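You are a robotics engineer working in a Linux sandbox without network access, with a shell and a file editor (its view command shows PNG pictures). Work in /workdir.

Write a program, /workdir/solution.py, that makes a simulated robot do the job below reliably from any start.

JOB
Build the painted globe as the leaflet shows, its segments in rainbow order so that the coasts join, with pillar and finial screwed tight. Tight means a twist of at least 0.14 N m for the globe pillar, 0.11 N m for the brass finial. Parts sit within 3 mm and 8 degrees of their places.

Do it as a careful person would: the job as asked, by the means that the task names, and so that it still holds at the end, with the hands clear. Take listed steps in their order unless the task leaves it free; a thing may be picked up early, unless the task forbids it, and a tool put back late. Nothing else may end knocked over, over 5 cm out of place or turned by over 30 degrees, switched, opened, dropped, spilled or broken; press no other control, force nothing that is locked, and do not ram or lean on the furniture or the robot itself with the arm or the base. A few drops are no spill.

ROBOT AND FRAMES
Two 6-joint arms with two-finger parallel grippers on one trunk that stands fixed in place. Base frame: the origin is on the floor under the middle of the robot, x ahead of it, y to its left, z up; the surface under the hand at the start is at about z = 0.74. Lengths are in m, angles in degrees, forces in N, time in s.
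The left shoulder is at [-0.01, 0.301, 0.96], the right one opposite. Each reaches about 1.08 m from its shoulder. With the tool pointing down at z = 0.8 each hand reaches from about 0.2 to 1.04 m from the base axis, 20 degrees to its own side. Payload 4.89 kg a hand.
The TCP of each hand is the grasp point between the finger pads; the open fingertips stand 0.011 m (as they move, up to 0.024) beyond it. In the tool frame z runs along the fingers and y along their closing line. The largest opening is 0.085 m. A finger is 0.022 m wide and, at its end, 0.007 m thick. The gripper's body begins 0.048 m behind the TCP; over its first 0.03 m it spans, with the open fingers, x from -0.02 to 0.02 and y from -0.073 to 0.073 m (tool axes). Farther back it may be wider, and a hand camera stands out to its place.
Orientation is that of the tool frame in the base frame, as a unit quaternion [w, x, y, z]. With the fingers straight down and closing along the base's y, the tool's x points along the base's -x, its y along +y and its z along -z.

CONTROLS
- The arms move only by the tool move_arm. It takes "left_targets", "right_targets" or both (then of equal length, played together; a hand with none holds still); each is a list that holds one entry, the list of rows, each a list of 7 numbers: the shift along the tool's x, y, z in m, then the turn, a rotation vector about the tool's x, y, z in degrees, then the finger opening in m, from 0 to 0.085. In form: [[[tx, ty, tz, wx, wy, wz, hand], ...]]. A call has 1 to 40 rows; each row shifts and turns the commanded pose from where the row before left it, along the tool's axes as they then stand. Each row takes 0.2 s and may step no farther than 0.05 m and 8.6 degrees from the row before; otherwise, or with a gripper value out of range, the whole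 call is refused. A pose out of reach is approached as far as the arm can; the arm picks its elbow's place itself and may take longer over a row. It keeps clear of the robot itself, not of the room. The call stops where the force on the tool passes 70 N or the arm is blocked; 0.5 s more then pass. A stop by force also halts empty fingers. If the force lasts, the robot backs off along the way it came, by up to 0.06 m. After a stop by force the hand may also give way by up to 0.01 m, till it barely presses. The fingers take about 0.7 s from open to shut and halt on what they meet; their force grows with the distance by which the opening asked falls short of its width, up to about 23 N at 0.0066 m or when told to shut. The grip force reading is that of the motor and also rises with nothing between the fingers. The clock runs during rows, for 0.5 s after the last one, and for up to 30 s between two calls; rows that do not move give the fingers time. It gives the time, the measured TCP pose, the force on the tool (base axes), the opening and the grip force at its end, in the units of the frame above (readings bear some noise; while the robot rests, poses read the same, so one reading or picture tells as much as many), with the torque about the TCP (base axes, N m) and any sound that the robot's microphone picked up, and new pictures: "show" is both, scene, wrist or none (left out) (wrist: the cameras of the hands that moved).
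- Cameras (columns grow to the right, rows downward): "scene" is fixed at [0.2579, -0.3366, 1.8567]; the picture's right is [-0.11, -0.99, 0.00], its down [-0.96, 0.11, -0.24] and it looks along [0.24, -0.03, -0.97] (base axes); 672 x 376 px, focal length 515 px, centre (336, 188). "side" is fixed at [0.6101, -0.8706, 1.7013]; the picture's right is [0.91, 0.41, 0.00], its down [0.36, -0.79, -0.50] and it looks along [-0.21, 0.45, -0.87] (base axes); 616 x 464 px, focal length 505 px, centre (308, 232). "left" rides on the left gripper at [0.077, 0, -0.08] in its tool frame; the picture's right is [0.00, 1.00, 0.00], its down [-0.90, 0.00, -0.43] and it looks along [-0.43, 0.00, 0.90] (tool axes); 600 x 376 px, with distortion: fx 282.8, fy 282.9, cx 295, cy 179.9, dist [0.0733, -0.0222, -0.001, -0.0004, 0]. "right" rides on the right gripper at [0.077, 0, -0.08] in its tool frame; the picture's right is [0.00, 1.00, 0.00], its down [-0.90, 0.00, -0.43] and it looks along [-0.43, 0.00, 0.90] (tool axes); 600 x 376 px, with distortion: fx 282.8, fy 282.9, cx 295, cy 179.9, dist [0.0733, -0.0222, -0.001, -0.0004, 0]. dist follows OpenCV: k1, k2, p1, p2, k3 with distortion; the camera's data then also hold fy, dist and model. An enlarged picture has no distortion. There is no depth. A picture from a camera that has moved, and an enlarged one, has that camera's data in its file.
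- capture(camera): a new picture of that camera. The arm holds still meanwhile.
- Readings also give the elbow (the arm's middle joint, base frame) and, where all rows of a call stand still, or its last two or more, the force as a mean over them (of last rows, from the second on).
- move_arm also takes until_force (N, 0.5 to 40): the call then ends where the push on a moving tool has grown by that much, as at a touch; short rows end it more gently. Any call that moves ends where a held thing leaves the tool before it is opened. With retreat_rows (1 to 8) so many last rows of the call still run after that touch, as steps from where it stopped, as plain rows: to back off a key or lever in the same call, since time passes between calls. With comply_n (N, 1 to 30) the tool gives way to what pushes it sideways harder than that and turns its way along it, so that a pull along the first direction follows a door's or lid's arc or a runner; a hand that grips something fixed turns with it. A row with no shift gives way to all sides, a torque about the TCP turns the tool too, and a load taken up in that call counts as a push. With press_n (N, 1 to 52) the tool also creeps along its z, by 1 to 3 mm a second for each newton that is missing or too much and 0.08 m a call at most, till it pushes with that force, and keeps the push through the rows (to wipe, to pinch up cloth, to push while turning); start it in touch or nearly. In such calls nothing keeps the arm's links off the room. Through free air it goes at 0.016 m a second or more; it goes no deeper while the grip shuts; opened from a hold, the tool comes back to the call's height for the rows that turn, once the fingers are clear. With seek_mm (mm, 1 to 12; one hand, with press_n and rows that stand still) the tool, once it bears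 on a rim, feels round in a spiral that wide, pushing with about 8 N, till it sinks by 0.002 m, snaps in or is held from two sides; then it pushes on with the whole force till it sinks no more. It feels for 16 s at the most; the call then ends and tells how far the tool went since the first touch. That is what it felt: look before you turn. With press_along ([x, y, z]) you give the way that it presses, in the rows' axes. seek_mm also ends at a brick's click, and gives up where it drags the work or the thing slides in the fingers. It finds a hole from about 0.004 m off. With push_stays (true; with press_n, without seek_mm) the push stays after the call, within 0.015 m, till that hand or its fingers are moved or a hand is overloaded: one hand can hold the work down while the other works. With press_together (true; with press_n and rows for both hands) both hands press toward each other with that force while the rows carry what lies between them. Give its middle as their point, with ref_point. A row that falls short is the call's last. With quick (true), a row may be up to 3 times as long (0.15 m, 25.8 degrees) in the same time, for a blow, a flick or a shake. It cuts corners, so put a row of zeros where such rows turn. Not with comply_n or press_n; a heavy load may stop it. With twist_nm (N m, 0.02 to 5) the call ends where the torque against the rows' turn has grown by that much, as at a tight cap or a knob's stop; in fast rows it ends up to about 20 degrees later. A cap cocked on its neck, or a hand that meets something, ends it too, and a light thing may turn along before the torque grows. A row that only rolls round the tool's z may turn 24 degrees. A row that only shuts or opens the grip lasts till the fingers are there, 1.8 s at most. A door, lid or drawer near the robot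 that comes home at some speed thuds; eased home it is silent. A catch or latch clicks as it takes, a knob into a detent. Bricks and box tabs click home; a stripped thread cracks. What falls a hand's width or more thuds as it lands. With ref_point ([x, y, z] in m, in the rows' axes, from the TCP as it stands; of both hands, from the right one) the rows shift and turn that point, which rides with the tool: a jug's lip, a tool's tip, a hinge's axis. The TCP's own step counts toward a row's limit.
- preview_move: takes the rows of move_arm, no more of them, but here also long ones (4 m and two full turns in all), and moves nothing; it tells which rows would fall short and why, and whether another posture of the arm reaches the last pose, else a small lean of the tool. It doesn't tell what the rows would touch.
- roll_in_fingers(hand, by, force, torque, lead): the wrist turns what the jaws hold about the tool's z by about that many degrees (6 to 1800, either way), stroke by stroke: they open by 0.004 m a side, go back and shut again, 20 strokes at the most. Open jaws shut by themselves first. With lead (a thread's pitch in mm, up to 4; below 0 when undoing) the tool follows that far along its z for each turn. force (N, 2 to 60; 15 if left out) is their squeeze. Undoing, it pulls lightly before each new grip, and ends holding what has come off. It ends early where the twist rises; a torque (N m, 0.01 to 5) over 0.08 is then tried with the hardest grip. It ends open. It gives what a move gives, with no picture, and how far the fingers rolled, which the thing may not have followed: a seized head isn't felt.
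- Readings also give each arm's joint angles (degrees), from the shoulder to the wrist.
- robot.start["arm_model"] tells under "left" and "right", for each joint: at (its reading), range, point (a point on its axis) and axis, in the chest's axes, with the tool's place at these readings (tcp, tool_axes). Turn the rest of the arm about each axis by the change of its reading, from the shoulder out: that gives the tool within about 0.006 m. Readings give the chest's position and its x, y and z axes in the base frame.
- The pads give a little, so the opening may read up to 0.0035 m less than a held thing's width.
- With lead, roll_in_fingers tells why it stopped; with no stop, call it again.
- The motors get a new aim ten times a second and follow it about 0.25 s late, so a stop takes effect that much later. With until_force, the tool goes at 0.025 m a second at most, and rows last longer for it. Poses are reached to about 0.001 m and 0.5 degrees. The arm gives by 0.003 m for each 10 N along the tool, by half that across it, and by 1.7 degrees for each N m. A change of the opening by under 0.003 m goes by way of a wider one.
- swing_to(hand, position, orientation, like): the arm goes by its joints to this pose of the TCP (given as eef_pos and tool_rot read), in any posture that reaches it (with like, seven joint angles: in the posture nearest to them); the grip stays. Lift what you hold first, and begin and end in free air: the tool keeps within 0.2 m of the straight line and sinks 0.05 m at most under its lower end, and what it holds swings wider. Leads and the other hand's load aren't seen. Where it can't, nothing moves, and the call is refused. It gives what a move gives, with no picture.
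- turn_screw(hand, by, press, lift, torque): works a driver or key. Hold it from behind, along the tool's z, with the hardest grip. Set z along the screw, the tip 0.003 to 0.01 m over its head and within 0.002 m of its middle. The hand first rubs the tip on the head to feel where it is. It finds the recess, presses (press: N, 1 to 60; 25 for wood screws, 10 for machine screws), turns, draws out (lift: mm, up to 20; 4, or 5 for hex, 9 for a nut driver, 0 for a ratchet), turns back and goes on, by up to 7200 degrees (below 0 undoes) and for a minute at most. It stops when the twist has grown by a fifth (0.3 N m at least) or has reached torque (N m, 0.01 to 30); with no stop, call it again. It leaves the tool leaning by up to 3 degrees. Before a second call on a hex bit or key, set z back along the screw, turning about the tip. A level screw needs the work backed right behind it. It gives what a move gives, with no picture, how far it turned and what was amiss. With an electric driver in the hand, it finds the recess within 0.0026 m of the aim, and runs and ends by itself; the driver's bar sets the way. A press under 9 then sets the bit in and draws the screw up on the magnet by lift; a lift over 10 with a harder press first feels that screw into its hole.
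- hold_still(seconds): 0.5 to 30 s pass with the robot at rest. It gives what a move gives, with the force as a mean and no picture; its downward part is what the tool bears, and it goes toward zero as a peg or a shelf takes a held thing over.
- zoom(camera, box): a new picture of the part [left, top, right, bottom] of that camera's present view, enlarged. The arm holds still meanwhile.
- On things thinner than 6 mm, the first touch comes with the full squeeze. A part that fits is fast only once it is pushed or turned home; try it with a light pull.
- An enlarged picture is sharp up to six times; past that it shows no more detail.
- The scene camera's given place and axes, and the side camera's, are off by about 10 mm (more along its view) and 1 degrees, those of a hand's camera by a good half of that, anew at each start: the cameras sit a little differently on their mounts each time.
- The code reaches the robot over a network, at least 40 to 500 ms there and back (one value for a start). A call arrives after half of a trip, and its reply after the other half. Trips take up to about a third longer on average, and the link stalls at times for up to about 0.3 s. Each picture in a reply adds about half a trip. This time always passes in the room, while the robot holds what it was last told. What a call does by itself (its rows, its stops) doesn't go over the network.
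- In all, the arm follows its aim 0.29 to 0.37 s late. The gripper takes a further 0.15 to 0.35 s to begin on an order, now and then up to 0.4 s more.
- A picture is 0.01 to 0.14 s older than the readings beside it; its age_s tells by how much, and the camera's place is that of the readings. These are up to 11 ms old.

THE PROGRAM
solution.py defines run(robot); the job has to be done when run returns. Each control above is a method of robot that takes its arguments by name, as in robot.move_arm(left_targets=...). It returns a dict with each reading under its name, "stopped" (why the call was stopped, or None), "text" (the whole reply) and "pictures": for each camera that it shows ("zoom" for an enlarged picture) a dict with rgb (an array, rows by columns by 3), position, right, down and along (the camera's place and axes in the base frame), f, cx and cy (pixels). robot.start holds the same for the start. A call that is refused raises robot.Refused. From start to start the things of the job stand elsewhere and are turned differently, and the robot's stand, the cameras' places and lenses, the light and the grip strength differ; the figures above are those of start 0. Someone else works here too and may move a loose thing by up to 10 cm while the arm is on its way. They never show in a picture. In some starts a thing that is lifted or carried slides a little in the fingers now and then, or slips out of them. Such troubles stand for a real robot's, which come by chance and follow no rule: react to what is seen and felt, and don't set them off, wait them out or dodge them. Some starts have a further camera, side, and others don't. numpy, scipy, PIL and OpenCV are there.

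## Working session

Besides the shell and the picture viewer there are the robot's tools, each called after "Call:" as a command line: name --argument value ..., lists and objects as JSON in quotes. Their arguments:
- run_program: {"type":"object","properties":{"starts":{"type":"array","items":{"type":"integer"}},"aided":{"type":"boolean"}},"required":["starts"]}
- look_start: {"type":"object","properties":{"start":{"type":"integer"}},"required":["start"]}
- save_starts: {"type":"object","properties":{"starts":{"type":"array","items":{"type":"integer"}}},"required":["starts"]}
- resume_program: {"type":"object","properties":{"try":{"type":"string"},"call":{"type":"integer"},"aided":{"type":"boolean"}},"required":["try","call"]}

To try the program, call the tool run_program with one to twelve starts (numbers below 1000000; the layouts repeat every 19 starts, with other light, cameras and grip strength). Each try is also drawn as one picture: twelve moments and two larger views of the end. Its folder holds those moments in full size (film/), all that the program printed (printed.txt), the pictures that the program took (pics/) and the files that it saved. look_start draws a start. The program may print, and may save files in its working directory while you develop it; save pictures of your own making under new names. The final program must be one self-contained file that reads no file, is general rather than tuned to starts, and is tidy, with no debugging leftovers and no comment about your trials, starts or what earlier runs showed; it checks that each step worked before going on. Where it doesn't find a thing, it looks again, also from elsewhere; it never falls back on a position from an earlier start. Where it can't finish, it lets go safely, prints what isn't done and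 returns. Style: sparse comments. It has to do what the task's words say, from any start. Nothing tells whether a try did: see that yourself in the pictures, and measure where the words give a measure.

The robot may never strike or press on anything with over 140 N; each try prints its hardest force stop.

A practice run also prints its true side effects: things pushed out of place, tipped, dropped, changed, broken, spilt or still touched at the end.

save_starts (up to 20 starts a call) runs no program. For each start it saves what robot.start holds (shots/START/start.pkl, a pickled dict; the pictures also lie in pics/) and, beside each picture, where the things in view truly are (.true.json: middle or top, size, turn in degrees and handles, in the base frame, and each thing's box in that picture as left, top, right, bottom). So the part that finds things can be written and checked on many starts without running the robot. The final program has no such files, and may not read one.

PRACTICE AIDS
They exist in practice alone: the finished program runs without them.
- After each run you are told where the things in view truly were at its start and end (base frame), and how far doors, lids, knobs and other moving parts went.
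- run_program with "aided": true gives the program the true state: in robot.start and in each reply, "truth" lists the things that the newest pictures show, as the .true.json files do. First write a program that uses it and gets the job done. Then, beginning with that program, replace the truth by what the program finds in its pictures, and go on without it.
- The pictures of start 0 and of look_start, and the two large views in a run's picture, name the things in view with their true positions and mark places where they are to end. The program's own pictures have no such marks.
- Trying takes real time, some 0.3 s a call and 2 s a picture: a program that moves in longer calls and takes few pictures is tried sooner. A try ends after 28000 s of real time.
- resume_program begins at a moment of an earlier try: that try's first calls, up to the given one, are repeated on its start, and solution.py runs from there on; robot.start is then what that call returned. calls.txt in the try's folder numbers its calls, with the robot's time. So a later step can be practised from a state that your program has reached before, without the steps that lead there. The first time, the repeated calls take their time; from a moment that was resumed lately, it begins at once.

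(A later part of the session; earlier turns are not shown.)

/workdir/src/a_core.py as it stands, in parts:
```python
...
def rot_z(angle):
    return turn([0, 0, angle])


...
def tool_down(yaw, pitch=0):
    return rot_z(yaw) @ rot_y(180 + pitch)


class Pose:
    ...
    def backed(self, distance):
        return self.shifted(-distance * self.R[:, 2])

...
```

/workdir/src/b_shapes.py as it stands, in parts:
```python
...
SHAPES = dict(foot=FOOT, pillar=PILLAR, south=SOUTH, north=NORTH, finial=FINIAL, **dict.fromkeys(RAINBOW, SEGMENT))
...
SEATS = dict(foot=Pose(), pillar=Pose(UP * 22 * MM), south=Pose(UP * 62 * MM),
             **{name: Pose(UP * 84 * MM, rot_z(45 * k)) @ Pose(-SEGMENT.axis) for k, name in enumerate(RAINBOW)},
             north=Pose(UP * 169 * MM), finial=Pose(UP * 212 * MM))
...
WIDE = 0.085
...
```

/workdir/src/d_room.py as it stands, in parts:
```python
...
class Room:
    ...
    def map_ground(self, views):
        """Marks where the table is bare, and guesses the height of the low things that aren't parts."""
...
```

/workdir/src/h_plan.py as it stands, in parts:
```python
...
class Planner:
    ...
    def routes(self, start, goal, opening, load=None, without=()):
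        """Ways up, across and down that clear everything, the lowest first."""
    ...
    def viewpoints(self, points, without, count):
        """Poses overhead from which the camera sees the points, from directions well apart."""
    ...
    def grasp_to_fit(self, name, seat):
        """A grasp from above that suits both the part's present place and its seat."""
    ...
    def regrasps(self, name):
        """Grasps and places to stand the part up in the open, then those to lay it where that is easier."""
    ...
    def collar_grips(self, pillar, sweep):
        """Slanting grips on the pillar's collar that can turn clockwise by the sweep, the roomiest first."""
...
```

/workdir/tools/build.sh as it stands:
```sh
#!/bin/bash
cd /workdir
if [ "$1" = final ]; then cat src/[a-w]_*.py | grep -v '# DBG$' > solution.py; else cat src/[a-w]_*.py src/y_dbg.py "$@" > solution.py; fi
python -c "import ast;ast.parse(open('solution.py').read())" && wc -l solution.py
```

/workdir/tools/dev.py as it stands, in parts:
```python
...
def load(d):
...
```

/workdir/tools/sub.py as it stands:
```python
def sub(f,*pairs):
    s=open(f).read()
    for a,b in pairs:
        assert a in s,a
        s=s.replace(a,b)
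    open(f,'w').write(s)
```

```bash
cd /workdir; cat src/m_build.py
```

```text
# ---------------------------------------------------------------- looking

class Lookout:
    """Keeps the room's map and the globe's pose up to date with the right hand's camera."""
    # Camera place (x, y), heading and lean of a sweep over the table within reach.
    SWEEP = [(0.38, -0.6, 0, 20), (0.38, -0.4, 0, 20), (0.36, -0.18, 0, 20), (0.36, 0.04, 0, 20), (0.37, 0.23, 0, 24),
             (0.46, 0.12, 10, 34), (0.44, 0.2, -80, 10), (0.64, 0.1, -90, 14), (0.44, -0.08, -80, 14),
             (0.7, -0.24, -90, 14), (0.44, -0.44, -80, 14), (0.7, -0.62, -20, 10), (0.72, -0.76, 110, 14),
             (0.44, -0.68, 70, 14), (0.66, -0.44, 125, 14), (0.46, -0.28, 60, 16), (0.7, -0.08, 100, 14),
             (0.6, -0.05, 170, 15)]
    LOOSE = ("north", *RAINBOW, "south", "pillar", "finial")
    SURE = 0.45

    def __init__(self, robot):
        self.arm = Arm(robot, "right")
        self.room = self.plan = self.globe = None
        self.placed = ["foot"]
        self.held, self.in_hand = None, Pose()
        self.sweeps = 0

    def go(self, *way, **options):
        stopped = self.arm.move(*way, **options)
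        if self.held and self.arm.width < SHAPES[self.held].handle[0]:
            name, self.held = self.held, None
            raise Trouble(f"{name} slipped out of the fingers")
        if stopped and not options.keys() & {"until_force", "twist_nm"}:
            raise Trouble(stopped)
        return stopped

    def travel(self, goal):
        """Goes there over everything else; says whether there was a way."""
        load = self.in_hand(SHAPES[self.held].hull) if self.held else None
        opening = round(max(self.arm.width, self.arm.opening), 3)
        for way in itertools.islice(self.plan.routes(self.arm.aim, goal, opening, load), 4):
            if self.arm.can_follow(way):
                self.go(*way, goal, step=0.03 if self.held else 0.045)
                return True
        note('no route', goal.p)  # DBG
        return False

    def close_ups(self, points, without, count=3):
        self.arm.opening = WIDE
        margin = np.vstack([points + shift for shift in 0.012 * np.vstack([np.eye(3), -np.eye(3)])])
        return [self.arm.picture(margin) for tool in self.plan.viewpoints(points, without, count) if self.travel(tool)]

    def sweep(self, table):
        arm, views = self.arm, []
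        arm.opening = WIDE
        shift, swivel = [(0, 0), (0.03, 20), (0.015, -20)][self.sweeps % 3]
        self.sweeps += 1
        for x, y, yaw, lean in self.SWEEP:
            eye = [x + shift * np.sign(0.55 - x), y - shift * np.sign(y + 0.25), table + 0.45]
            tool = Pose(eye, tool_down(yaw + swivel, 15 - lean)) @ Pose(-CAMERA.p)
            way = next(filter(None, (arm.path(arm.aim, tool, bow) for bow in (0, 0.06, -0.06))), None)
            if way:
                self.go(*way, tool, step=0.045)
                views.append(arm.picture())
        return views

    def survey(self):
        """Maps the table and finds every part that isn't in the globe yet."""
        first = self.room is None
        table, before = (0.74, {}) if first else (self.room.table, self.room.parts)
        views = self.sweep(table)
        mount, points = calibrate(views)
        if first:
            self.arm.mount = mount
            self.arm.light = light_colour(views, plane_grid((0.35, -0.65), (0.7, 0.2), 0.01, table))
            for view in views:
                view.adjust(self.arm.mount, self.arm.light)
        self.room = Room(table, views, points)
        self.plan = Planner(self.arm, self.room)
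        note('survey', len(views), len(points), mount.p * 1000, turn_of(mount.R), [(l.pose.p[:2], round(l.pose.yaw), l.half_width.round(3)) for l in self.room.leaflets])  # DBG
        self.find_globe(views)
        doubtful = {}
        for name in (name for name in self.LOOSE if name not in self.placed):
            finder = Finder(name, self.room, views)
            found = [finder.sharpen(before[name])] if name in before else []
            if not found or found[0][1] < 0.6:
                found = sorted(found + finder.search(), key=lambda candidate: -candidate[1])
            if found and found[0][1] > 0.35:
                self.room.parts[name] = found[0][0]
            if not found or found[0][1] < 0.6 or name == "finial":
                doubtful[name] = found
            note(' ', name, [(p.p.round(3).tolist(), round(p.tilt), round(float(q), 2)) for p, q in found[:2]])  # DBG
        for name, found in doubtful.items():
            self.choose(name, found)
        self.room.map_ground(views)

    def choose(self, name, found):
        """Looks closely at each likely place of a part and keeps the best."""
        shape, visited, best = SHAPES[name], [], (None, self.SURE)
        for pose, score in found:
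            middle = pose(shape.middle)
            if len(visited) > 2 or best[1] > 0.7 or any(np.linalg.norm(middle - other) < 0.03 for other in visited):
                continue
            visited.append(middle)
            finder = Finder(name, self.room, self.close_ups(pose(shape.hull), [name]))
            results = [finder.sharpen(pose), *finder.search(middle - 0.08, middle + 0.08)]
            note('  choose', name, [(p.p.round(3).tolist(), round(p.tilt), round(float(q), 2)) for p, q in results[:3]])  # DBG
            best = max([best, *results], key=lambda candidate: candidate[1])
        self.room.parts.pop(name, None)
        if best[0]:
            self.room.parts[name] = best[0]

    def fit_globe(self, guess, views, others=(), reach=6 * MM, rise=2):
        group = Group([(SHAPES[name], SEATS[name]) for name in self.placed])
        slack = [5, 5, rise, 0, 0, 8 * ("south" in self.placed)]
        return fit_edges(group, guess, views, slack, others=[*self.room.bodies(*self.placed), *others], reach=reach)

    def set_globe(self, pose):
        self.globe = pose
        self.room.parts.update({name: pose @ SEATS[name] for name in self.placed})

    def find_globe(self, views):
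        fits = [self.fit_globe(self.globe, views)] if self.globe else []
        if not fits or fits[0][1] < 0.65:
            feet = Finder("foot", self.room, views).search()[:3]
            yaws = range(0, 360 if "red" in self.placed else 45 if "south" in self.placed else 1, 15)
            for foot, _ in feet:
                turned = [Pose(foot.p, rot_z(yaw)) for yaw in yaws]
                turned.sort(key=lambda pose: -self.colours_agree(pose, views))
                fits += [self.fit_globe(pose, views) for pose in turned[:3]]
        if not fits or max(support for _, support in fits) < 0.5:
            raise Trouble("the foot was not found")
        self.set_globe(max(fits, key=lambda fit: fit[1])[0])

    def colours_agree(self, globe, views):
        seats = [(name, globe @ SEATS[name]) for name in RAINBOW if name in self.placed]
        return sum(Finder(name, self.room, views).likeness(seat.R[None], seat.p[None])[0] for name, seat in seats)

    def look_at_globe(self, newest):
        seat = self.globe @ SEATS[newest]
        points = np.vstack([self.globe(FOOT.hull), seat(SHAPES[newest].hull), *(
            self.room.parts[name](SHAPES[name].hull) for name in self.placed)])
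        views = self.close_ups(points, [newest, *self.placed])
        pose, support = self.fit_globe(self.globe, views, [(SHAPES[newest], seat)], 10 * MM)
        note('globe', (pose.p - self.globe.p) * 1000, round(wrap(pose.yaw - self.globe.yaw), 1), round(support, 2), pose.p * 1000, round(pose.yaw, 1))  # DBG
        if support < 0.5:
            raise Trouble("the globe is not where it was")
        self.set_globe(pose)
        self.room.table = pose.p[2]
        return views

    def confirm(self, name):
        """Checks that a part sits in its place, and counts it in."""
        shape, views = SHAPES[name], self.look_at_globe(name)
        seat = self.globe @ SEATS[name]
        finder = Finder(name, self.room, views)
        pose, support = max((finder.fit(seat.shifted(UP * z), 5 * MM) for z in (0, 5 * MM, 9 * MM)), key=lambda f: f[1])
        off = seat.inv() @ pose
        note('confirm', name, off.p * 1000, turn_of(off.R), round(support, 2)); check(self, name, pose)  # DBG
        self.room.parts[name] = pose
        if support < 0.5 or np.linalg.norm(off(shape.middle) - shape.middle) > 2.4 * MM or off.tilt > 4:
            raise Trouble(f"{name} does not sit in its place")
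        self.placed.append(name)
        # The rainbow starts on the key that leaves the last gap facing the robot.
        self.set_globe(Pose(self.globe.p, rot_z(225 + wrap(pose.yaw, 45))) if name == "south" else self.globe)

    def locate(self, name):
        if name not in self.room.parts:
            raise Trouble(f"{name} was not found")
        shape, pose = SHAPES[name], self.room.parts[name]
        finder = Finder(name, self.room, self.close_ups(pose(shape.hull), [name]))
        found = [finder.sharpen(pose)]
        if found[0][1] < 0.62:
            found += finder.search(pose(shape.middle) - 0.08, pose(shape.middle) + 0.08)
        pose, score = max(found, key=lambda candidate: candidate[1])
        note('locate', name, len(finder.views), round(score, 2), pose.p * 1000, round(pose.tilt, 1)); check(self, name, pose)  # DBG
        if score < self.SURE or len(finder.views) < 2:
            raise Trouble(f"{name} is not where it was")
        self.room.parts[name] = Pose(pose.p, rot_z(pose.yaw)) if pose.tilt < 2.5 else pose
        return finder.views


# ---------------------------------------------------------------- handling

class Handler(Lookout):
    """Picks parts up and sets them down."""

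    def pick(self, name, grasp, views):
        arm, shape, pose, others = self.arm, SHAPES[name], self.room.parts[name], self.room.bodies(name)
        arm.opening = grasp.opening
        if not self.travel((pose @ grasp.pose).backed(0.035)):
            raise Trouble(f"there is no way to {name}")
        view = arm.picture(pose(shape.hull))
        slack = [2, 2, 2, *[2 * (pose.tilt > 1)] * 2, 3]
        seen, support = fit_edges(shape, pose, [view], np.divide(slack, 4), others=others, reach=2 * MM)
        note('hover', name, (seen.p - pose.p) * 1000, round(support, 2), 'lean', grasp.lean, 'contact', grasp.contact, grasp.opening)  # DBG
        if support < 0.45:
            raise Trouble(f"{name} has been moved")
        pose = fit_edges(shape, pose, [*views, view], slack, others=others, reach=2 * MM)[0]
        tool = pose @ grasp.pose
        if self.go(tool.backed(0.02), tool.backed(8 * MM), tool.backed(5 * MM), tool.backed(2 * MM), tool,
                   step=5 * MM, until_force=7):
            self.go(arm.aim.backed(0.035), step=0.01)
            raise Trouble(f"the fingers met something at {name}")
        arm.grip(0)
        note('grip', arm.width, arm.reading('contact_force'), (arm.pose.p - tool.p) * 1000)  # DBG
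        if abs(arm.width - 2 * shape.handle[0]) > 3.5 * MM:
            arm.grip(grasp.opening)
            self.go(tool.backed(0.035), step=0.01)
            raise Trouble(f"the fingers missed {name}")
        self.held, self.in_hand = name, grasp.pose.inv()
        del self.room.parts[name]
        self.go(tool.shifted(UP * 0.02), step=5 * MM)

    def look_in_hand(self):
        """Measures how the part sits between the fingers."""
        shape = SHAPES[self.held]
        body = (self.arm.pose @ self.in_hand)(shape.hull)
        view = self.arm.picture(np.vstack([body + shift for shift in 8 * MM * np.vstack([np.eye(3), -np.eye(3)])]))
        pads, best = view.tool @ Pose(UP * 0.017), (None, 0.0)
        for drop, swing in ((0, 0), (4, 0), (0, 8), (0, -8), (8, 0), (2, 18), (2, -18), (16, 0)):
            guess = pads @ Pose(UP * drop * MM, rot_y(swing)) @ pads.inv() @ view.tool @ self.in_hand
            fit = fit_edges(shape, guess, [view], [2.5, 0.4, 3, 0.7, 4, 4], pads)
            best = max(best, fit, key=lambda found: found[1])
            if best[1] > 0.78:
                break
        d = pads.inv() @ best[0] @ self.in_hand.inv() @ view.tool.inv() @ pads; note('in hand', self.held, d.p * 1000, turn_of(d.R), round(best[1], 2), (drop, swing)); check(self, self.held, best[0])  # DBG
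        if best[1] < 0.45:
            raise Trouble(f"{self.held} sits badly in the fingers")
        self.in_hand = view.tool.inv() @ best[0]

    def tool_for(self, place):
        """The tool pose that brings the held part there."""
        return place @ self.in_hand.inv()

    def height(self):
        return (self.arm.pose @ self.in_hand).p[2]

    def let_go(self, play):
        name, self.held = self.held, None
        self.room.parts[name] = self.arm.pose @ self.in_hand
        self.arm.grip(round(2 * SHAPES[name].handle[0] + play, 4))

    def put_down(self, place, play=12 * MM):
        if not self.travel(self.tool_for(place.shifted(UP * 0.03))):
            raise Trouble(f"there is no way to set {self.held} down")
        self.look_in_hand()
        self.go(self.tool_for(place.shifted(UP * 0.02)), self.tool_for(place.shifted(UP * 5 * MM)), step=5 * MM, twist=3)
        self.go(self.tool_for(place.shifted(UP * -0.7 * MM)), step=1.5 * MM, until_force=3)
        note('put down', self.arm.reading('contact_force'), (self.height() - place.p[2]) * 1000)  # DBG
        self.let_go(play)
        self.go(self.arm.aim.shifted(UP * MM), self.arm.aim.shifted(UP * 3 * MM).backed(0.035), step=8 * MM)

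    def shift_part(self, name, views):
        """Stands a part up where it is easy to take, or brings it nearer to that."""
        pose = self.room.parts[name]
        for grasp, place in self.plan.regrasps(name):
            start, end = pose @ grasp.pose, place @ grasp.pose
            load = grasp.pose.inv()(SHAPES[name].hull)
            there = next(self.plan.routes(self.arm.aim, start.backed(0.035), grasp.opening), None)
            across = there and next(self.plan.routes(start, end, grasp.opening, load, [name]), None)
            if across and self.arm.can_follow([*there, start, *across]):
                note('shift', name, 'tool tilt', round(180 - start.tilt), round(180 - end.tilt), place.p, round(place.tilt), self.arm.posture(start)[0], self.arm.posture(end)[0])  # DBG
                self.pick(name, grasp, views)
                return self.put_down(place, grasp.opening - 2 * SHAPES[name].handle[0])
        raise Trouble(f"{name} cannot be taken where it lies")

    def fetch(self, name):
        for _ in range(4):
            views = self.locate(name)
            grasp = self.plan.grasp_to_fit(name, self.globe @ SEATS[name])
            if grasp:
                return self.pick(name, grasp, views)
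            self.shift_part(name, views)
        raise Trouble(f"{name} could not be stood up")

    def empty_hand(self):
        name, spots = self.held, self.plan.free_spots(self.held)
        opening, grip = round(self.arm.width + 12 * MM, 3), self.in_hand.inv()
        places = itertools.chain(self.plan.place_to_stand(name, grip, opening, spots),
                                 self.plan.place_to_lie(name, grip, opening, spots, (self.arm.pose @ self.in_hand).R))
        for place in itertools.islice(places, 12):
            if self.travel(self.tool_for(place.shifted(UP * 0.03))):
                self.go(self.tool_for(place), step=1.5 * MM, until_force=3)
                self.let_go(12 * MM)
                return self.go(self.arm.aim.backed(0.035), step=8 * MM)
        raise Trouble(f"there is no room to set {name} down")

    def stand_clear(self):
        if self.held:
            self.empty_hand()
        self.go(self.plan.raised(self.arm.aim, self.room.table + 0.36), step=0.02)


# ---------------------------------------------------------------- building

class Builder(Handler):
    # How far each part sinks over its stud, rod or key, and how much of that is thread.
    ENTRY = dict(pillar=(12 * MM, 6 * MM), south=(160 * MM, 0), north=(53 * MM, 0), finial=(10 * MM, 6 * MM),
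                 **dict.fromkeys(RAINBOW, (9 * MM, 0)))
    NUDGES = np.array([(0, 0, 0), (0, 0, 0), (1.2, 0, 0), (-1.2, 0, 0), (0, 1.2, 0), (0, -1.2, 0)]) * MM

    def __init__(self, robot):
        super().__init__(robot)
        self.started = None

    def bring(self, seat, shift, **options):
        """Moves the held part's bottom to this shift from its seat, without turning the tool."""
        lever = self.arm.pose.R @ self.in_hand.p
        return self.go(Pose(seat(shift) - lever, self.arm.aim.R), **options)

    def line_up(self, seat, shift):
        """Measures the globe and the held part once more, and sets the part upright at the shift from its seat."""
        self.look_in_hand()
        view = self.arm.picture(np.vstack([self.room.parts[name](SHAPES[name].hull) for name in self.placed]))
        load = [(SHAPES[self.held], view.tool @ self.in_hand)]
        pose, support = self.fit_globe(self.globe, [view], load, 3 * MM, rise=0)
        note('line up', (pose.p - self.globe.p) * 1000, round(wrap(pose.yaw - self.globe.yaw), 1), round(support, 2))  # DBG
        if support < 0.45 or np.linalg.norm(pose.p - self.globe.p) > 2.5 * MM:
            raise Trouble("the globe has been moved")
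        tool = self.tool_for(seat @ Pose(shift))
        if not self.arm.posture(tool) or tool.tilt < 160:
            raise Trouble(f"{self.held} hangs askew")
        if np.linalg.norm(turn_of(self.arm.pose.R.T @ tool.R)) > 0.7:
            self.go(tool, tool, step=5 * MM, twist=2)

    def sink(self, seat):
        """Lowers the held part over its stud, rod or key, trying a little aside where it catches."""
        entry, thread = self.ENTRY[self.held]
        for attempt, nudge in enumerate(self.NUDGES):
            self.bring(seat, nudge + UP * (entry + 2.5 * MM), step=3 * MM)
            if attempt:
                self.look_in_hand()
                self.bring(seat, nudge + UP * (entry + 2.5 * MM), step=3 * MM)
            self.bring(seat, nudge + UP * max(entry - 14 * MM, thread - MM), step=1.5 * MM, until_force=6)
            note('sink', attempt, round((self.height() - seat.p[2]) * 1000, 1), self.arm.reading('contact_force'), bool(self.arm.reply['stopped']))  # DBG
            for _ in range(6):
                left = self.height() - seat.p[2]
                if left < thread + 1.3 * MM:
                    return
                if left > entry - 2 * MM:
                    break
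                give = np.clip(self.arm.force() * [1, 1, 0] * 0.25 * MM, -1.5 * MM, 1.5 * MM)
                start = self.arm.aim.shifted(give + UP * MM)
                end = start.at_height(self.arm.pose.p[2] - left + thread - 0.7 * MM)
                self.go(start, end, step=4 * MM if left > 0.02 else 1.5 * MM, until_force=7)
                note('  on', give * 1000, round((self.height() - seat.p[2]) * 1000, 1), self.arm.reading('contact_force'), bool(self.arm.reply['stopped']))  # DBG
            self.go(self.arm.aim.shifted(UP * (seat.p[2] + entry + 3 * MM - self.height())), step=5 * MM)
        raise Trouble(f"{self.held} does not go into its place")

    def set_segment(self, name):
        seat = self.globe @ SEATS[name]
        lift = self.room.table + Planner.CARRY - seat.p[2]
        near = [0.03, 0, lift]
        if self.travel(self.tool_for(seat @ Pose([0.1, 0, lift]))):
            self.go(self.tool_for(seat @ Pose(near)), step=0.015)
        elif not self.travel(self.tool_for(seat @ Pose(near))):
            raise Trouble("there is no way to the globe")
        self.line_up(seat, near)
        if self.bring(seat, [5 * MM, 0, 13 * MM], step=5 * MM, until_force=5):
            self.bring(seat, near, step=5 * MM)
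            raise Trouble(f"{name} met something on its way in")
        self.sink(seat)
        self.let_go(4.5 * MM)
        note('open', self.arm.reading('contact_force'), self.arm.width)  # DBG
        self.go(self.arm.aim.shifted(UP * 0.02), step=5 * MM)
        self.go(self.arm.aim.shifted(UP * 0.06), step=0.02)

    def set_on_axis(self, name):
        seat, above = self.globe @ SEATS[name], UP * (self.ENTRY[name][0] + 0.018)
        part = self.arm.aim @ self.in_hand
        roll = self.arm.reading("joint angles")[-1]
        seat = Pose(seat.p, rot_z(part.yaw + roll - np.clip(roll, -90, 90)))
        aside = (part.p - seat.p) * [1, 1, 0]
        if name != "pillar" and np.linalg.norm(aside) > 0.22:
            self.travel(self.tool_for(seat.shifted(0.16 * unit(aside)).at_height(self.room.table + Planner.CARRY)))
        if not self.travel(self.tool_for(seat.shifted(above))):
            raise Trouble("there is no way to the globe")
        self.line_up(seat, above)
        self.sink(seat)
        self.let_go(12 * MM)

    def centre_on(self, name, roll):
        """Puts the open fingers round a part on its thread; gives how far it still has to go down."""
        shape, pose = SHAPES[name], self.room.parts[name]
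        view = self.arm.picture(np.vstack([pose(shape.hull), self.room.parts[self.placed[-1]](SHAPES[self.placed[-1]].hull)]))
        globe, support = self.fit_globe(self.globe, [view], rise=0)
        self.set_globe(globe)
        seat = globe @ SEATS[name]
        pose, upright = fit_edges(shape, seat.at_height(pose.p[2]), [view], [0.2, 0.2, 3, 0, 0, 0],
                                  others=self.room.bodies(name), reach=3 * MM)
        note('thread', name, round((pose.p[2] - seat.p[2]) * 1000, 1), round(support, 2), round(upright, 2), (self.arm.pose.p - globe.p)[:2] * 1000); check(self, name, pose)  # DBG
        self.room.parts[name] = pose
        if min(support, upright) < 0.45:
            raise Trouble(f"{name} is not on its thread")
        level = max(shape.handle[1], shape.handle[2] - 40 * MM)
        tool = pose @ Grasp(shape, 0, 0, 0, level, 0).pose
        tool = Pose(tool.p, tool_down(heading(-self.arm.aim.R[:, 0])))
        self.go(tool, step=3 * MM)
        self.roll(roll - self.arm.reading("joint angles")[-1])
        return pose.p[2] - seat.p[2]

    def roll(self, angle, pitch=0.0, twist=22, **options):
        way = [self.arm.aim @ Pose(UP * pitch * a / 360, rot_z(a)) for a in np.linspace(0, angle, 4)[1:]]
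        return self.go(*way, twist=twist, **options)

    def spin_down(self, name, pitch):
        """Turns a part down its thread, stroke by stroke, until it bears."""
        bore = False
        for _ in range(12):
            left = self.centre_on(name, -162)
            if bore and left < 1.5 * MM:
                return
            self.arm.grip(0)
            bore = self.roll(324, pitch, twist=18, twist_nm=0.05) or left < 0.3 * MM
            note('  stroke', self.arm.reply['stopped'], self.arm.reading('joint angles')[-1], self.arm.reading('wrist_torque'), self.arm.reading('contact_force'), self.arm.width)  # DBG
            self.arm.grip(round(2 * SHAPES[name].handle[0] + 12 * MM, 4))
        raise Trouble(f"{name} does not screw down")

    def twist_about(self, point):
        """The mean twist that the tool feels about the upright through the point."""
        twists = []
        for _ in range(4):
            force = self.arm.force()
            twists.append(self.arm.reading("wrist_torque")[2] + np.cross(self.arm.pose.p - point, force)[2])
        return np.mean(twists)

    def tighten_pillar(self):
        """The rod is too thin to carry the twist, so the last turn is made by the wooden collar."""
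        arm = self.arm
        for _ in range(4):
            self.look_at_globe("pillar")
            pillar = self.room.parts["pillar"] = self.globe @ SEATS["pillar"]
            arm.opening = 0.056
            grips = ((tool, sweep) for sweep in (50, 30) for tool in self.plan.collar_grips(pillar, sweep))
            tool, sweep = next((grip for grip in grips if self.travel(grip[0].backed(0.035))), (None, 0))
            if not tool:
                raise Trouble("there is no room to tighten the pillar")
            twist = 0.0
            if not self.go(tool, step=5 * MM, until_force=8):
                arm.grip(0)
                self.go(*[tool.turned(rot_z(-angle), pillar.p) for angle in np.arange(1.25, sweep, 1.25)], twist_nm=0.2)
                s = arm.reply['stopped'], arm.reading('wrist_torque'), turn_of(arm.pose.R @ tool.R.T)  # DBG
                twist = self.twist_about(pillar.p)
                note('tighten', s, twist, arm.width, round(tool.tilt), arm.reading('contact_force'))  # DBG
                arm.grip(0.056)
            self.go(arm.aim.backed(0.035), step=0.01)
            if twist > 0.165:
                return
        raise Trouble("the pillar does not get tight")

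    def tighten_finial(self):
        arm = self.arm
        for _ in range(5):
            arm.grip(0)
            self.roll(58, twist=1.5, twist_nm=0.15)
            s = arm.reply['stopped'], arm.reading('wrist_torque'), arm.reading('joint angles')[-1]  # DBG
            twist = self.twist_about(self.globe.p)
            note('tighten', s, twist, arm.width, arm.reading('contact_force'))  # DBG
            if twist > 0.135:
                return arm.grip(0.036)
        arm.grip(0.036)
        raise Trouble("the finial does not get tight")

    def add(self, name):
        if self.started != name:
            self.free(name)
            self.fetch(name)
            if name in RAINBOW:
                self.set_segment(name)
            else:
                self.set_on_axis(name)
        if name == "pillar":
            self.spin_down(name, 1.25 * MM)
            self.stand_clear()
            self.tighten_pillar()
        elif name == "finial":
            self.spin_down(name, MM)
            self.tighten_finial()
        self.stand_clear()
        self.confirm(name)

    def free(self, name):
        """Stands up any part that leans on this one."""
        for other, pose in list(self.room.parts.items()):
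            if other != name and name in self.room.parts and pose.tilt > 10:
                if SHAPES[name].distance(self.room.parts[name].local(pose(SHAPES[other].skin[0]))).min() < 4 * MM:
                    self.shift_part(other, self.locate(other))

    def missing(self):
        return [name for name in SEATS if name not in self.placed]

    def build(self):
        setbacks, mapped = [], False
        while self.missing() and setbacks.count(self.missing()[0]) < 5:
            try:
                if not mapped:
                    if self.room:
                        self.stand_clear()
                    self.survey()
                    self.look_at_globe("foot")
                    mapped = True
                self.add(self.missing()[0])
            except (Trouble, self.arm.robot.Refused) as trouble:
                print(f"Looking again: {trouble}")
                setbacks.append(self.missing()[0])
                if len(setbacks) >= LIMIT: return  # DBG
                mapped = False


def run(robot):
    left = Arm(robot, "left")
    left.move(left.aim.at_height(1.12), Pose([0.38, 0.52, 1.15], left.aim.R))
    builder = Builder(robot)
    builder.arm.move(builder.arm.aim.at_height(1.06), Pose([0.46, -0.55, 1.11], builder.arm.aim.R))
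    builder.build()
    try:
        if builder.room:
            builder.stand_clear()
    except (Trouble, robot.Refused) as trouble:
        print(trouble)
    print(f"Not done: {', '.join(builder.missing())}" if builder.missing() else "The globe is built.")
```

```bash
cd /workdir; ls -la runs/014_start42 runs/014_start42/* | head -60; cat runs/014_start42/log.txt 2>/dev/null | head -100; cat runs/014_start42/printed.txt | head -30; tail -5 runs/014_start42/calls.txt
```

```text
-rw-r--r-- 1 agent agent     105 Jan  1  1970 runs/014_start42/calls.txt
-rw-r--r-- 1 agent agent 1089765 Jan  1  1970 runs/014_start42/film.png
-rw-r--r-- 1 agent agent      10 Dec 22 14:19 runs/014_start42/printed.txt
-rw-r--r-- 1 agent agent   27562 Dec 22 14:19 runs/014_start42/solution.py

runs/014_start42:
total 1120
drwxr-xr-x  4 agent agent    4096 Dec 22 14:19 .
drwxr-xr-x 29 agent agent    4096 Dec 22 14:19 ..
-rw-r--r--  1 agent agent     105 Jan  1  1970 calls.txt
drwxr-xr-x  2 agent agent    4096 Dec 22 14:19 film
-rw-r--r--  1 agent agent 1089765 Jan  1  1970 film.png
drwxr-xr-x  2 agent agent    4096 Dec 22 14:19 pics
-rw-r--r--  1 agent agent      10 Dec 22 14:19 printed.txt
-rw-r--r--  1 agent agent   27562 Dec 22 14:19 solution.py

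runs/014_start42/film:
total 3272
drwxr-xr-x 2 agent agent   4096 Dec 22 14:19 .
drwxr-xr-x 4 agent agent   4096 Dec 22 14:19 ..
-rw-r--r-- 1 agent agent 292658 Jan  1  1970 00_0s.png
-rw-r--r-- 1 agent agent 292658 Jan  1  1970 01_0s.png
-rw-r--r-- 1 agent agent 292658 Jan  1  1970 02_0s.png
-rw-r--r-- 1 agent agent 258869 Jan  1  1970 03_8s.png
-rw-r--r-- 1 agent agent 258869 Jan  1  1970 04_8s.png
-rw-r--r-- 1 agent agent 258869 Jan  1  1970 05_8s.png
-rw-r--r-- 1 agent agent 258869 Jan  1  1970 06_8s.png
-rw-r--r-- 1 agent agent 258869 Jan  1  1970 07_8s.png
-rw-r--r-- 1 agent agent 258869 Jan  1  1970 08_8s.png
-rw-r--r-- 1 agent agent 293381 Jan  1  1970 09_13s.png
-rw-r--r-- 1 agent agent 293381 Jan  1  1970 10_13s.png
-rw-r--r-- 1 agent agent 293381 Jan  1  1970 11_13s.png

runs/014_start42/pics:
total 2400
drwxr-xr-x 2 agent agent   4096 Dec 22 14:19 .
drwxr-xr-x 4 agent agent   4096 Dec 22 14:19 ..
-rw-r--r-- 1 agent agent    275 Jan  1  1970 000_left.json
-rw-r--r-- 1 agent agent 276217 Jan  1  1970 000_left.png
-rw-r--r-- 1 agent agent    277 Jan  1  1970 000_right.json
-rw-r--r-- 1 agent agent 274772 Jan  1  1970 000_right.png
-rw-r--r-- 1 agent agent    200 Jan  1  1970 000_scene.json
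-rw-r--r-- 1 agent agent 354587 Jan  1  1970 000_scene.png
-rw-r--r-- 1 agent agent    197 Jan  1  1970 000_side.json
-rw-r--r-- 1 agent agent 403966 Jan  1  1970 000_side.png
-rw-r--r-- 1 agent agent    194 Jan  1  1970 001_zoom.json
-rw-r--r-- 1 agent agent 277033 Jan  1  1970 001_zoom.png
-rw-r--r-- 1 agent agent    198 Jan  1  1970 002_zoom.json
-rw-r--r-- 1 agent agent 282536 Jan  1  1970 002_zoom.png
-rw-r--r-- 1 agent agent    200 Jan  1  1970 006_zoom.json
-rw-r--r-- 1 agent agent 262464 Jan  1  1970 006_zoom.png
-rw-r--r-- 1 agent agent    199 Jan  1  1970 008_zoom.json
-rw-r--r-- 1 agent agent 269925 Jan  1  1970 008_zoom.png
None
None
3 2.7 s move_arm
4 8.1 s move_arm
5 8.4 s zoom
6 12.6 s move_arm
7 12.8 s zoom
```

```bash
cd /workdir; export OMP_NUM_THREADS=1 OPENBLAS_NUM_THREADS=1; cat > tools/t8.py <<'E'
exec(open('tools/dev.py').read())
class FA(Arm):
    def __init__(s,start):
        s.side='right'; s.reply=start; s.base=np.array(start["chest position"])+start["arm_model"]['right']["point"][0]
        s.mount,s.light,s.bias,s.opening=Pose(),np.ones(3),np.zeros(3),WIDE; s.aim=Pose([.5,-.3,1.1],tool_down(0))
for d in sys.argv[1:]:
    lay=int(d.split('start')[1])%19
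    S,C,T,m,pts=load(d); room=Room(.74,S,pts)
    room.parts={n:Pose(*v) for n,v in pickle.load(open(d+'/parts.pkl','rb')).items()}; room.map_ground(S)
    arm=FA(pickle.load(open(f'shots/{lay}/start.pkl','rb'))); P=Planner(arm,room)
    globe=Pose(room.parts['foot'].p,rot_z(225)); print(d,lay,globe.p)
    for n in list(SEATS)[1:]:
        if n not in room.parts: print('  ',n,'missing'); continue
        t0=time.time(); vp=P.viewpoints(room.parts[n](SHAPES[n].hull),[n],3); t1=time.time()
        g=P.grasp_to_fit(n,globe@SEATS[n]); t2=time.time(); o=''
        if not g:
            r=next(P.regrasps(n),None)
            o=f'REGRASP tilt {room.parts[n].tilt:.0f} '+(f'lean {r[0].lean} contact {r[0].contact} tool {180-(room.parts[n]@r[0].pose).tilt:.0f} place {r[1].p} {r[1].tilt:.0f}' if r else 'NONE')+f' {time.time()-t2:.1f}s'
        else:
            w=next(P.routes(arm.aim,(room.parts[n]@g.pose).backed(.035),g.opening),None); o=f'open {g.opening} route {bool(w)}'
        if n=='pillar':
            room.parts[n]=globe@SEATS[n]; t3=time.time(); o+=f' collar {len(list(P.collar_grips(room.parts[n],50)))} {len(list(P.collar_grips(room.parts[n],30)))} {time.time()-t3:.1f}s'
        if not g or not w or n=='pillar' or len(vp)<3: print('  ',n,len(vp),f'{t1-t0:.1f}s {t2-t1:.1f}s',o)
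        room.parts[n]=globe@SEATS[n]
E
python tools/t8.py runs/013_start{39,41,42,43,45,46} > /tmp/a.txt 2>&1 &
python tools/t8.py runs/013_start{47,48,50,54,55,57} > /tmp/b.txt 2>&1; wait; cat /tmp/a.txt /tmp/b.txt
```

```text
runs/013_start39 1 [ 0.5  -0.24  0.74]
   pillar 3 0.1s 0.2s open 0.022 route True collar 0 1 0.6s
   purple 3 0.1s 0.0s REGRASP tilt 91 lean -80 contact 0.01 tool 25 place [0.51 0.12 0.78] 91 0.4s
runs/013_start41 3 [ 0.59 -0.36  0.74]
   pillar 3 0.1s 0.2s open 0.022 route True collar 0 1 0.6s
   yellow 3 0.1s 0.0s REGRASP tilt 83 NONE 0.7s
runs/013_start42 4 [ 0.5  -0.25  0.74]
   pillar 3 0.1s 0.2s open 0.022 route True collar 2 5 0.6s
   red 3 0.1s 0.0s REGRASP tilt 83 lean -50 contact 0.009000000000000001 tool 33 place [ 0.55 -0.11  0.74] 0 0.2s
   yellow 3 0.1s 0.0s REGRASP tilt 0 lean 0 contact 0.011 tool 0 place [ 0.5  -0.38  0.74] 0 0.2s
runs/013_start43 5 [ 0.5  -0.35  0.74]
   pillar 3 0.1s 0.2s open 0.022 route True collar 0 0 0.5s
   red 3 0.1s 0.0s REGRASP tilt 92 lean 60 contact 0.0095 tool 32 place [0.42 0.02 0.74] 0 0.2s
   teal 3 0.1s 0.0s REGRASP tilt 84 lean -60 contact 0.0095 tool 25 place [ 0.6  -0.52  0.74] 0 0.3s
   purple 3 0.1s 0.0s REGRASP tilt 92 lean -60 contact 0.0095 tool 38 place [0.55 0.01 0.74] 0 0.2s
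runs/013_start45 7 [ 0.56 -0.25  0.74]
   pillar 3 0.1s 0.1s open 0.022 route True collar 0 2 0.5s
   purple 3 0.1s 0.0s REGRASP tilt 89 NONE 1.1s
runs/013_start46 8 [ 0.5  -0.35  0.74]
   pillar 3 0.1s 0.1s open 0.022 route True collar 0 1 0.5s
   orange 3 0.1s 0.0s REGRASP tilt 93 lean -60 contact 0.0095 tool 33 place [ 0.58 -0.49  0.74] 0 0.2s
   yellow 3 0.1s 0.0s REGRASP tilt 93 lean -60 contact 0.0095 tool 34 place [ 0.64 -0.44  0.74] 0 0.2s
runs/013_start47 9 [ 0.58 -0.29  0.74]
   pillar 3 0.1s 0.2s open 0.022 route True collar 0 2 0.5s
   red 3 0.1s 0.0s REGRASP tilt 98 lean -60 contact 0.0095 tool 38 place [ 0.62 -0.11  0.74] 0 0.2s
   purple 3 0.1s 0.0s REGRASP tilt 80 lean 30 contact 0.0095 tool 50 place [ 0.58 -0.09  0.74] 0 0.2s
   finial 3 0.1s 0.0s REGRASP tilt 44 lean -30 contact 0.006500000000000001 tool 14 place [ 0.5  -0.11  0.74] 0 0.5s
runs/013_start48 10 [ 0.5  -0.25  0.74]
   pillar 3 0.1s 0.2s open 0.022 route True collar 0 2 0.6s
   green 3 0.1s 0.0s REGRASP tilt 58 lean -30 contact 0.0095 tool 29 place [ 0.61 -0.09  0.74] 0 0.3s
   blue 3 0.1s 0.0s REGRASP tilt 92 lean -60 contact 0.0095 tool 38 place [ 0.41 -0.09  0.74] 0 0.2s
   purple 3 0.1s 0.0s REGRASP tilt 101 lean -80 contact 0.01 tool 23 place [ 0.46 -0.05  0.79] 101 0.4s
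runs/013_start50 12 [ 0.55 -0.35  0.74]
   pillar 3 0.1s 0.2s open 0.022 route True collar 0 0 0.5s
   green 3 0.1s 0.0s REGRASP tilt 90 lean -60 contact 0.0095 tool 30 place [ 0.55 -0.19  0.74] 0 0.2s
runs/013_start54 16 [ 0.59 -0.43  0.74]
   pillar 3 0.1s 0.2s open 0.022 route True collar 1 2 0.5s
   yellow 3 0.1s 0.0s REGRASP tilt 84 lean 50 contact 0.009000000000000001 tool 34 place [ 0.62 -0.67  0.74] 0 0.2s
   green 3 0.1s 0.0s REGRASP tilt 66 lean 20 contact 0.01 tool 48 place [ 0.66 -0.16  0.74] 0 0.2s
runs/013_start55 17 [ 0.5  -0.4   0.74]
   pillar 3 0.1s 0.2s open 0.022 route True collar 1 3 0.6s
   orange 3 0.1s 0.0s REGRASP tilt 92 lean -80 contact 0.01 tool 25 place [ 0.64 -0.55  0.78] 92 0.7s
runs/013_start57 0 [ 0.54 -0.27  0.74]
   pillar 3 0.1s 0.1s open 0.022 route True collar 4 5 0.6s
   red 3 0.0s 0.0s REGRASP tilt 133 lean -110 contact 0.007 tool 25 place [ 0.52 -0.14  0.82] 133 0.4s
   green 3 0.1s 0.0s REGRASP tilt 91 lean -70 contact 0.006500000000000001 tool 21 place [ 0.5  -0.16  0.74] 0 0.3s
```

```bash
cd /workdir; python - <<'E'
exec(open('tools/sub.py').read())
sub('src/m_build.py',("for sweep in (50, 30) for","for sweep in (50, 30, 16) for"))
E
tools/build.sh
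```

```text
1576 solution.py
```

Call:
run_program --starts '[2,11,42]' --aided true

```text
start 2: the program ran to its end; ended at 525 s after 327 calls; force stops 0; side effects: none; picture: runs/015_start2/film.png
truly, at the start (base frame, m): weighted globe foot middle [0.497, -0.25, 0.757], turned -90.0 degrees; south cap middle [0.406, -0.116, 0.793], turned -93.0 degrees; red globe segment middle [0.557, 0.108, 0.79], turned -17.0 degrees; orange globe segment middle [0.558, -0.526, 0.799], turned -96.0 degrees; yellow globe segment middle [0.491, -0.649, 0.79], turned 56.0 degrees; green globe segment middle [0.421, 0.113, 0.79], turned -120.0 degrees; teal globe segment middle [0.603, -0.212, 0.79], turned -1.0 degrees; blue globe segment middle [0.558, -0.122, 0.79], turned -71.0 degrees; purple globe segment middle [0.793, -0.02, 0.79], turned 101.0 degrees; pink globe segment middle [0.647, -0.581, 0.79], turned 60.0 degrees; north cap middle [0.407, -0.381, 0.761], turned -90.0 degrees; globe pillar middle [0.51, -0.394, 0.84], turned -25.0 degrees; brass finial middle [0.404, -0.27, 0.754], turned -6.0 degrees; drying board middle [0.497, -0.5, 0.749], turned -90.0 degrees; drying board middle [0.497, 0.0, 0.749], turned -90.0 degrees; black spacer middle [0.427, 0.18, 0.744], turned -180.0 degrees
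truly, at the end (base frame, m): weighted globe foot middle [0.499, -0.249, 0.757], turned -98.0 degrees; south cap middle [0.406, -0.116, 0.793], turned -93.0 degrees; red globe segment middle [0.557, 0.108, 0.79], turned -17.0 degrees; orange globe segment middle [0.558, -0.526, 0.799], turned -96.0 degrees; yellow globe segment middle [0.491, -0.649, 0.79], turned 56.0 degrees; green globe segment middle [0.421, 0.113, 0.79], turned -120.0 degrees; teal globe segment middle [0.603, -0.212, 0.79], turned -1.0 degrees; blue globe segment middle [0.558, -0.122, 0.79], turned -71.0 degrees; purple globe segment middle [0.793, -0.02, 0.79], turned 101.0 degrees; pink globe segment middle [0.647, -0.581, 0.79], turned 60.0 degrees; north cap middle [0.407, -0.381, 0.761], turned -90.0 degrees; globe pillar middle [0.499, -0.249, 0.862], turned -33.0 degrees; brass finial middle [0.404, -0.27, 0.754], turned -6.0 degrees; drying board middle [0.497, 0.0, 0.749], turned -90.0 degrees; red hill wheel middle [0.497, 0.48, 0.748], turned -146.0 degrees; large thumb nut middle [0.397, 0.35, 0.747], turned 180.0 degrees
Looking again: pillar has been moved
Looking again: the pillar does not get tight
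Looking again: pillar is not where it was
Not done: pillar, south, red, orange, yellow, green, teal, blue, purple, pink, north, finial

start 11: the program ran to its end; ended at 654 s after 333 calls; force stops 0; side effects: none; picture: runs/015_start11/film.png
truly, at the start (base frame, m): weighted globe foot middle [0.454, -0.264, 0.757], turned -95.0 degrees; south cap middle [0.34, -0.119, 0.793], turned -87.0 degrees; red globe segment middle [0.368, 0.102, 0.79], turned 89.0 degrees; orange globe segment middle [0.625, -0.596, 0.79], turned 73.0 degrees; yellow globe segment middle [0.507, -0.405, 0.79], turned -75.0 degrees; green globe segment middle [0.542, -0.127, 0.79], turned -176.0 degrees; teal globe segment middle [0.393, -0.613, 0.79], turned -179.0 degrees; blue globe segment middle [0.561, 0.086, 0.79], turned -34.0 degrees; purple globe segment middle [0.512, -0.036, 0.799], turned -81.0 degrees; pink globe segment middle [0.414, -0.398, 0.79], turned -124.0 degrees; north cap middle [0.309, -0.271, 0.761], turned -93.0 degrees; globe pillar middle [0.442, -0.131, 0.84], turned -59.0 degrees; brass finial middle [0.564, -0.332, 0.754], turned 83.0 degrees; drying board middle [0.441, -0.003, 0.749], turned -90.0 degrees; leaflet middle [0.757, -0.27, 0.873], turned -96.0 degrees; drying board middle [0.447, -0.5, 0.749], turned -90.0 degrees
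truly, at the end (base frame, m): weighted globe foot middle [0.453, -0.266, 0.757], turned -104.0 degrees; south cap middle [0.34, -0.119, 0.793], turned -87.0 degrees; red globe segment middle [0.368, 0.102, 0.79], turned 89.0 degrees; orange globe segment middle [0.625, -0.596, 0.79], turned 73.0 degrees; yellow globe segment middle [0.507, -0.405, 0.79], turned -75.0 degrees; green globe segment middle [0.542, -0.127, 0.79], turned -176.0 degrees; teal globe segment middle [0.393, -0.613, 0.79], turned -179.0 degrees; blue globe segment middle [0.561, 0.086, 0.79], turned -34.0 degrees; purple globe segment middle [0.512, -0.036, 0.799], turned -81.0 degrees; pink globe segment middle [0.414, -0.398, 0.79], turned -124.0 degrees; north cap middle [0.309, -0.271, 0.761], turned -93.0 degrees; globe pillar middle [0.453, -0.266, 0.862], turned -63.0 degrees; brass finial middle [0.564, -0.332, 0.754], turned 83.0 degrees; drying board middle [0.447, -0.5, 0.749], turned -90.0 degrees; red hill wheel middle [0.447, 0.48, 0.748], turned -146.0 degrees; large thumb nut middle [0.347, 0.35, 0.747], turned 180.0 degrees
Looking again: the pillar does not get tight
Looking again: pillar is not where it was
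Looking again: pillar is not where it was
Not done: pillar, south, red, orange, yellow, green, teal, blue, purple, pink, north, finial

start 42: the program ran to its end; ended at 375 s after 199 calls; force stops 0; side effects: none; picture: runs/015_start42/film.png
truly, at the start (base frame, m): weighted globe foot middle [0.497, -0.25, 0.757], turned -90.0 degrees; south cap middle [0.383, -0.114, 0.793], turned 94.0 degrees; red globe segment middle [0.503, 0.112, 0.771], turned 158.0 degrees; orange globe segment middle [0.579, -0.469, 0.799], turned -88.0 degrees; yellow globe segment middle [0.304, -0.588, 0.79], turned -59.0 degrees; green globe segment middle [0.608, -0.325, 0.79], turned 101.0 degrees; teal globe segment middle [0.638, -0.596, 0.79], turned -107.0 degrees; blue globe segment middle [0.388, 0.102, 0.79], turned 174.0 degrees; purple globe segment middle [0.726, 0.041, 0.79], turned -150.0 degrees; pink globe segment middle [0.486, -0.593, 0.79], turned -58.0 degrees; north cap middle [0.397, -0.37, 0.761], turned -90.0 degrees; globe pillar middle [0.391, -0.219, 0.84], turned -152.0 degrees; brass finial middle [0.399, -0.589, 0.754], turned -85.0 degrees; drying board middle [0.497, 0.0, 0.749], turned -90.0 degrees; drying board middle [0.492, -0.489, 0.749], turned -91.0 degrees; green tree wheel middle [0.512, 0.2, 0.748], turned -163.0 degrees
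truly, at the end (base frame, m): weighted globe foot middle [0.497, -0.25, 0.757], turned -90.0 degrees; south cap middle [0.383, -0.114, 0.793], turned 94.0 degrees; red globe segment middle [0.503, 0.112, 0.771], turned 158.0 degrees; orange globe segment middle [0.579, -0.469, 0.799], turned -88.0 degrees; yellow globe segment middle [0.304, -0.588, 0.79], turned -59.0 degrees; green globe segment middle [0.608, -0.325, 0.79], turned 101.0 degrees; teal globe segment middle [0.638, -0.596, 0.79], turned -107.0 degrees; blue globe segment middle [0.388, 0.102, 0.79], turned 174.0 degrees; purple globe segment middle [0.726, 0.041, 0.79], turned -150.0 degrees; pink globe segment middle [0.486, -0.593, 0.79], turned -58.0 degrees; north cap middle [0.397, -0.37, 0.761], turned -90.0 degrees; globe pillar middle [0.393, -0.218, 0.84], turned -158.0 degrees; brass finial middle [0.399, -0.589, 0.754], turned -85.0 degrees; red hill wheel middle [0.497, 0.48, 0.748], turned -146.0 degrees; drying board middle [0.497, 0.0, 0.749], turned -90.0 degrees; large thumb nut middle [0.397, 0.35, 0.747], turned 180.0 degrees
Looking again: pillar has been moved
Looking again: pillar has been moved
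Looking again: pillar has been moved
Not done: pillar, south, red, orange, yellow, green, teal, blue, purple, pink, north, finial
```

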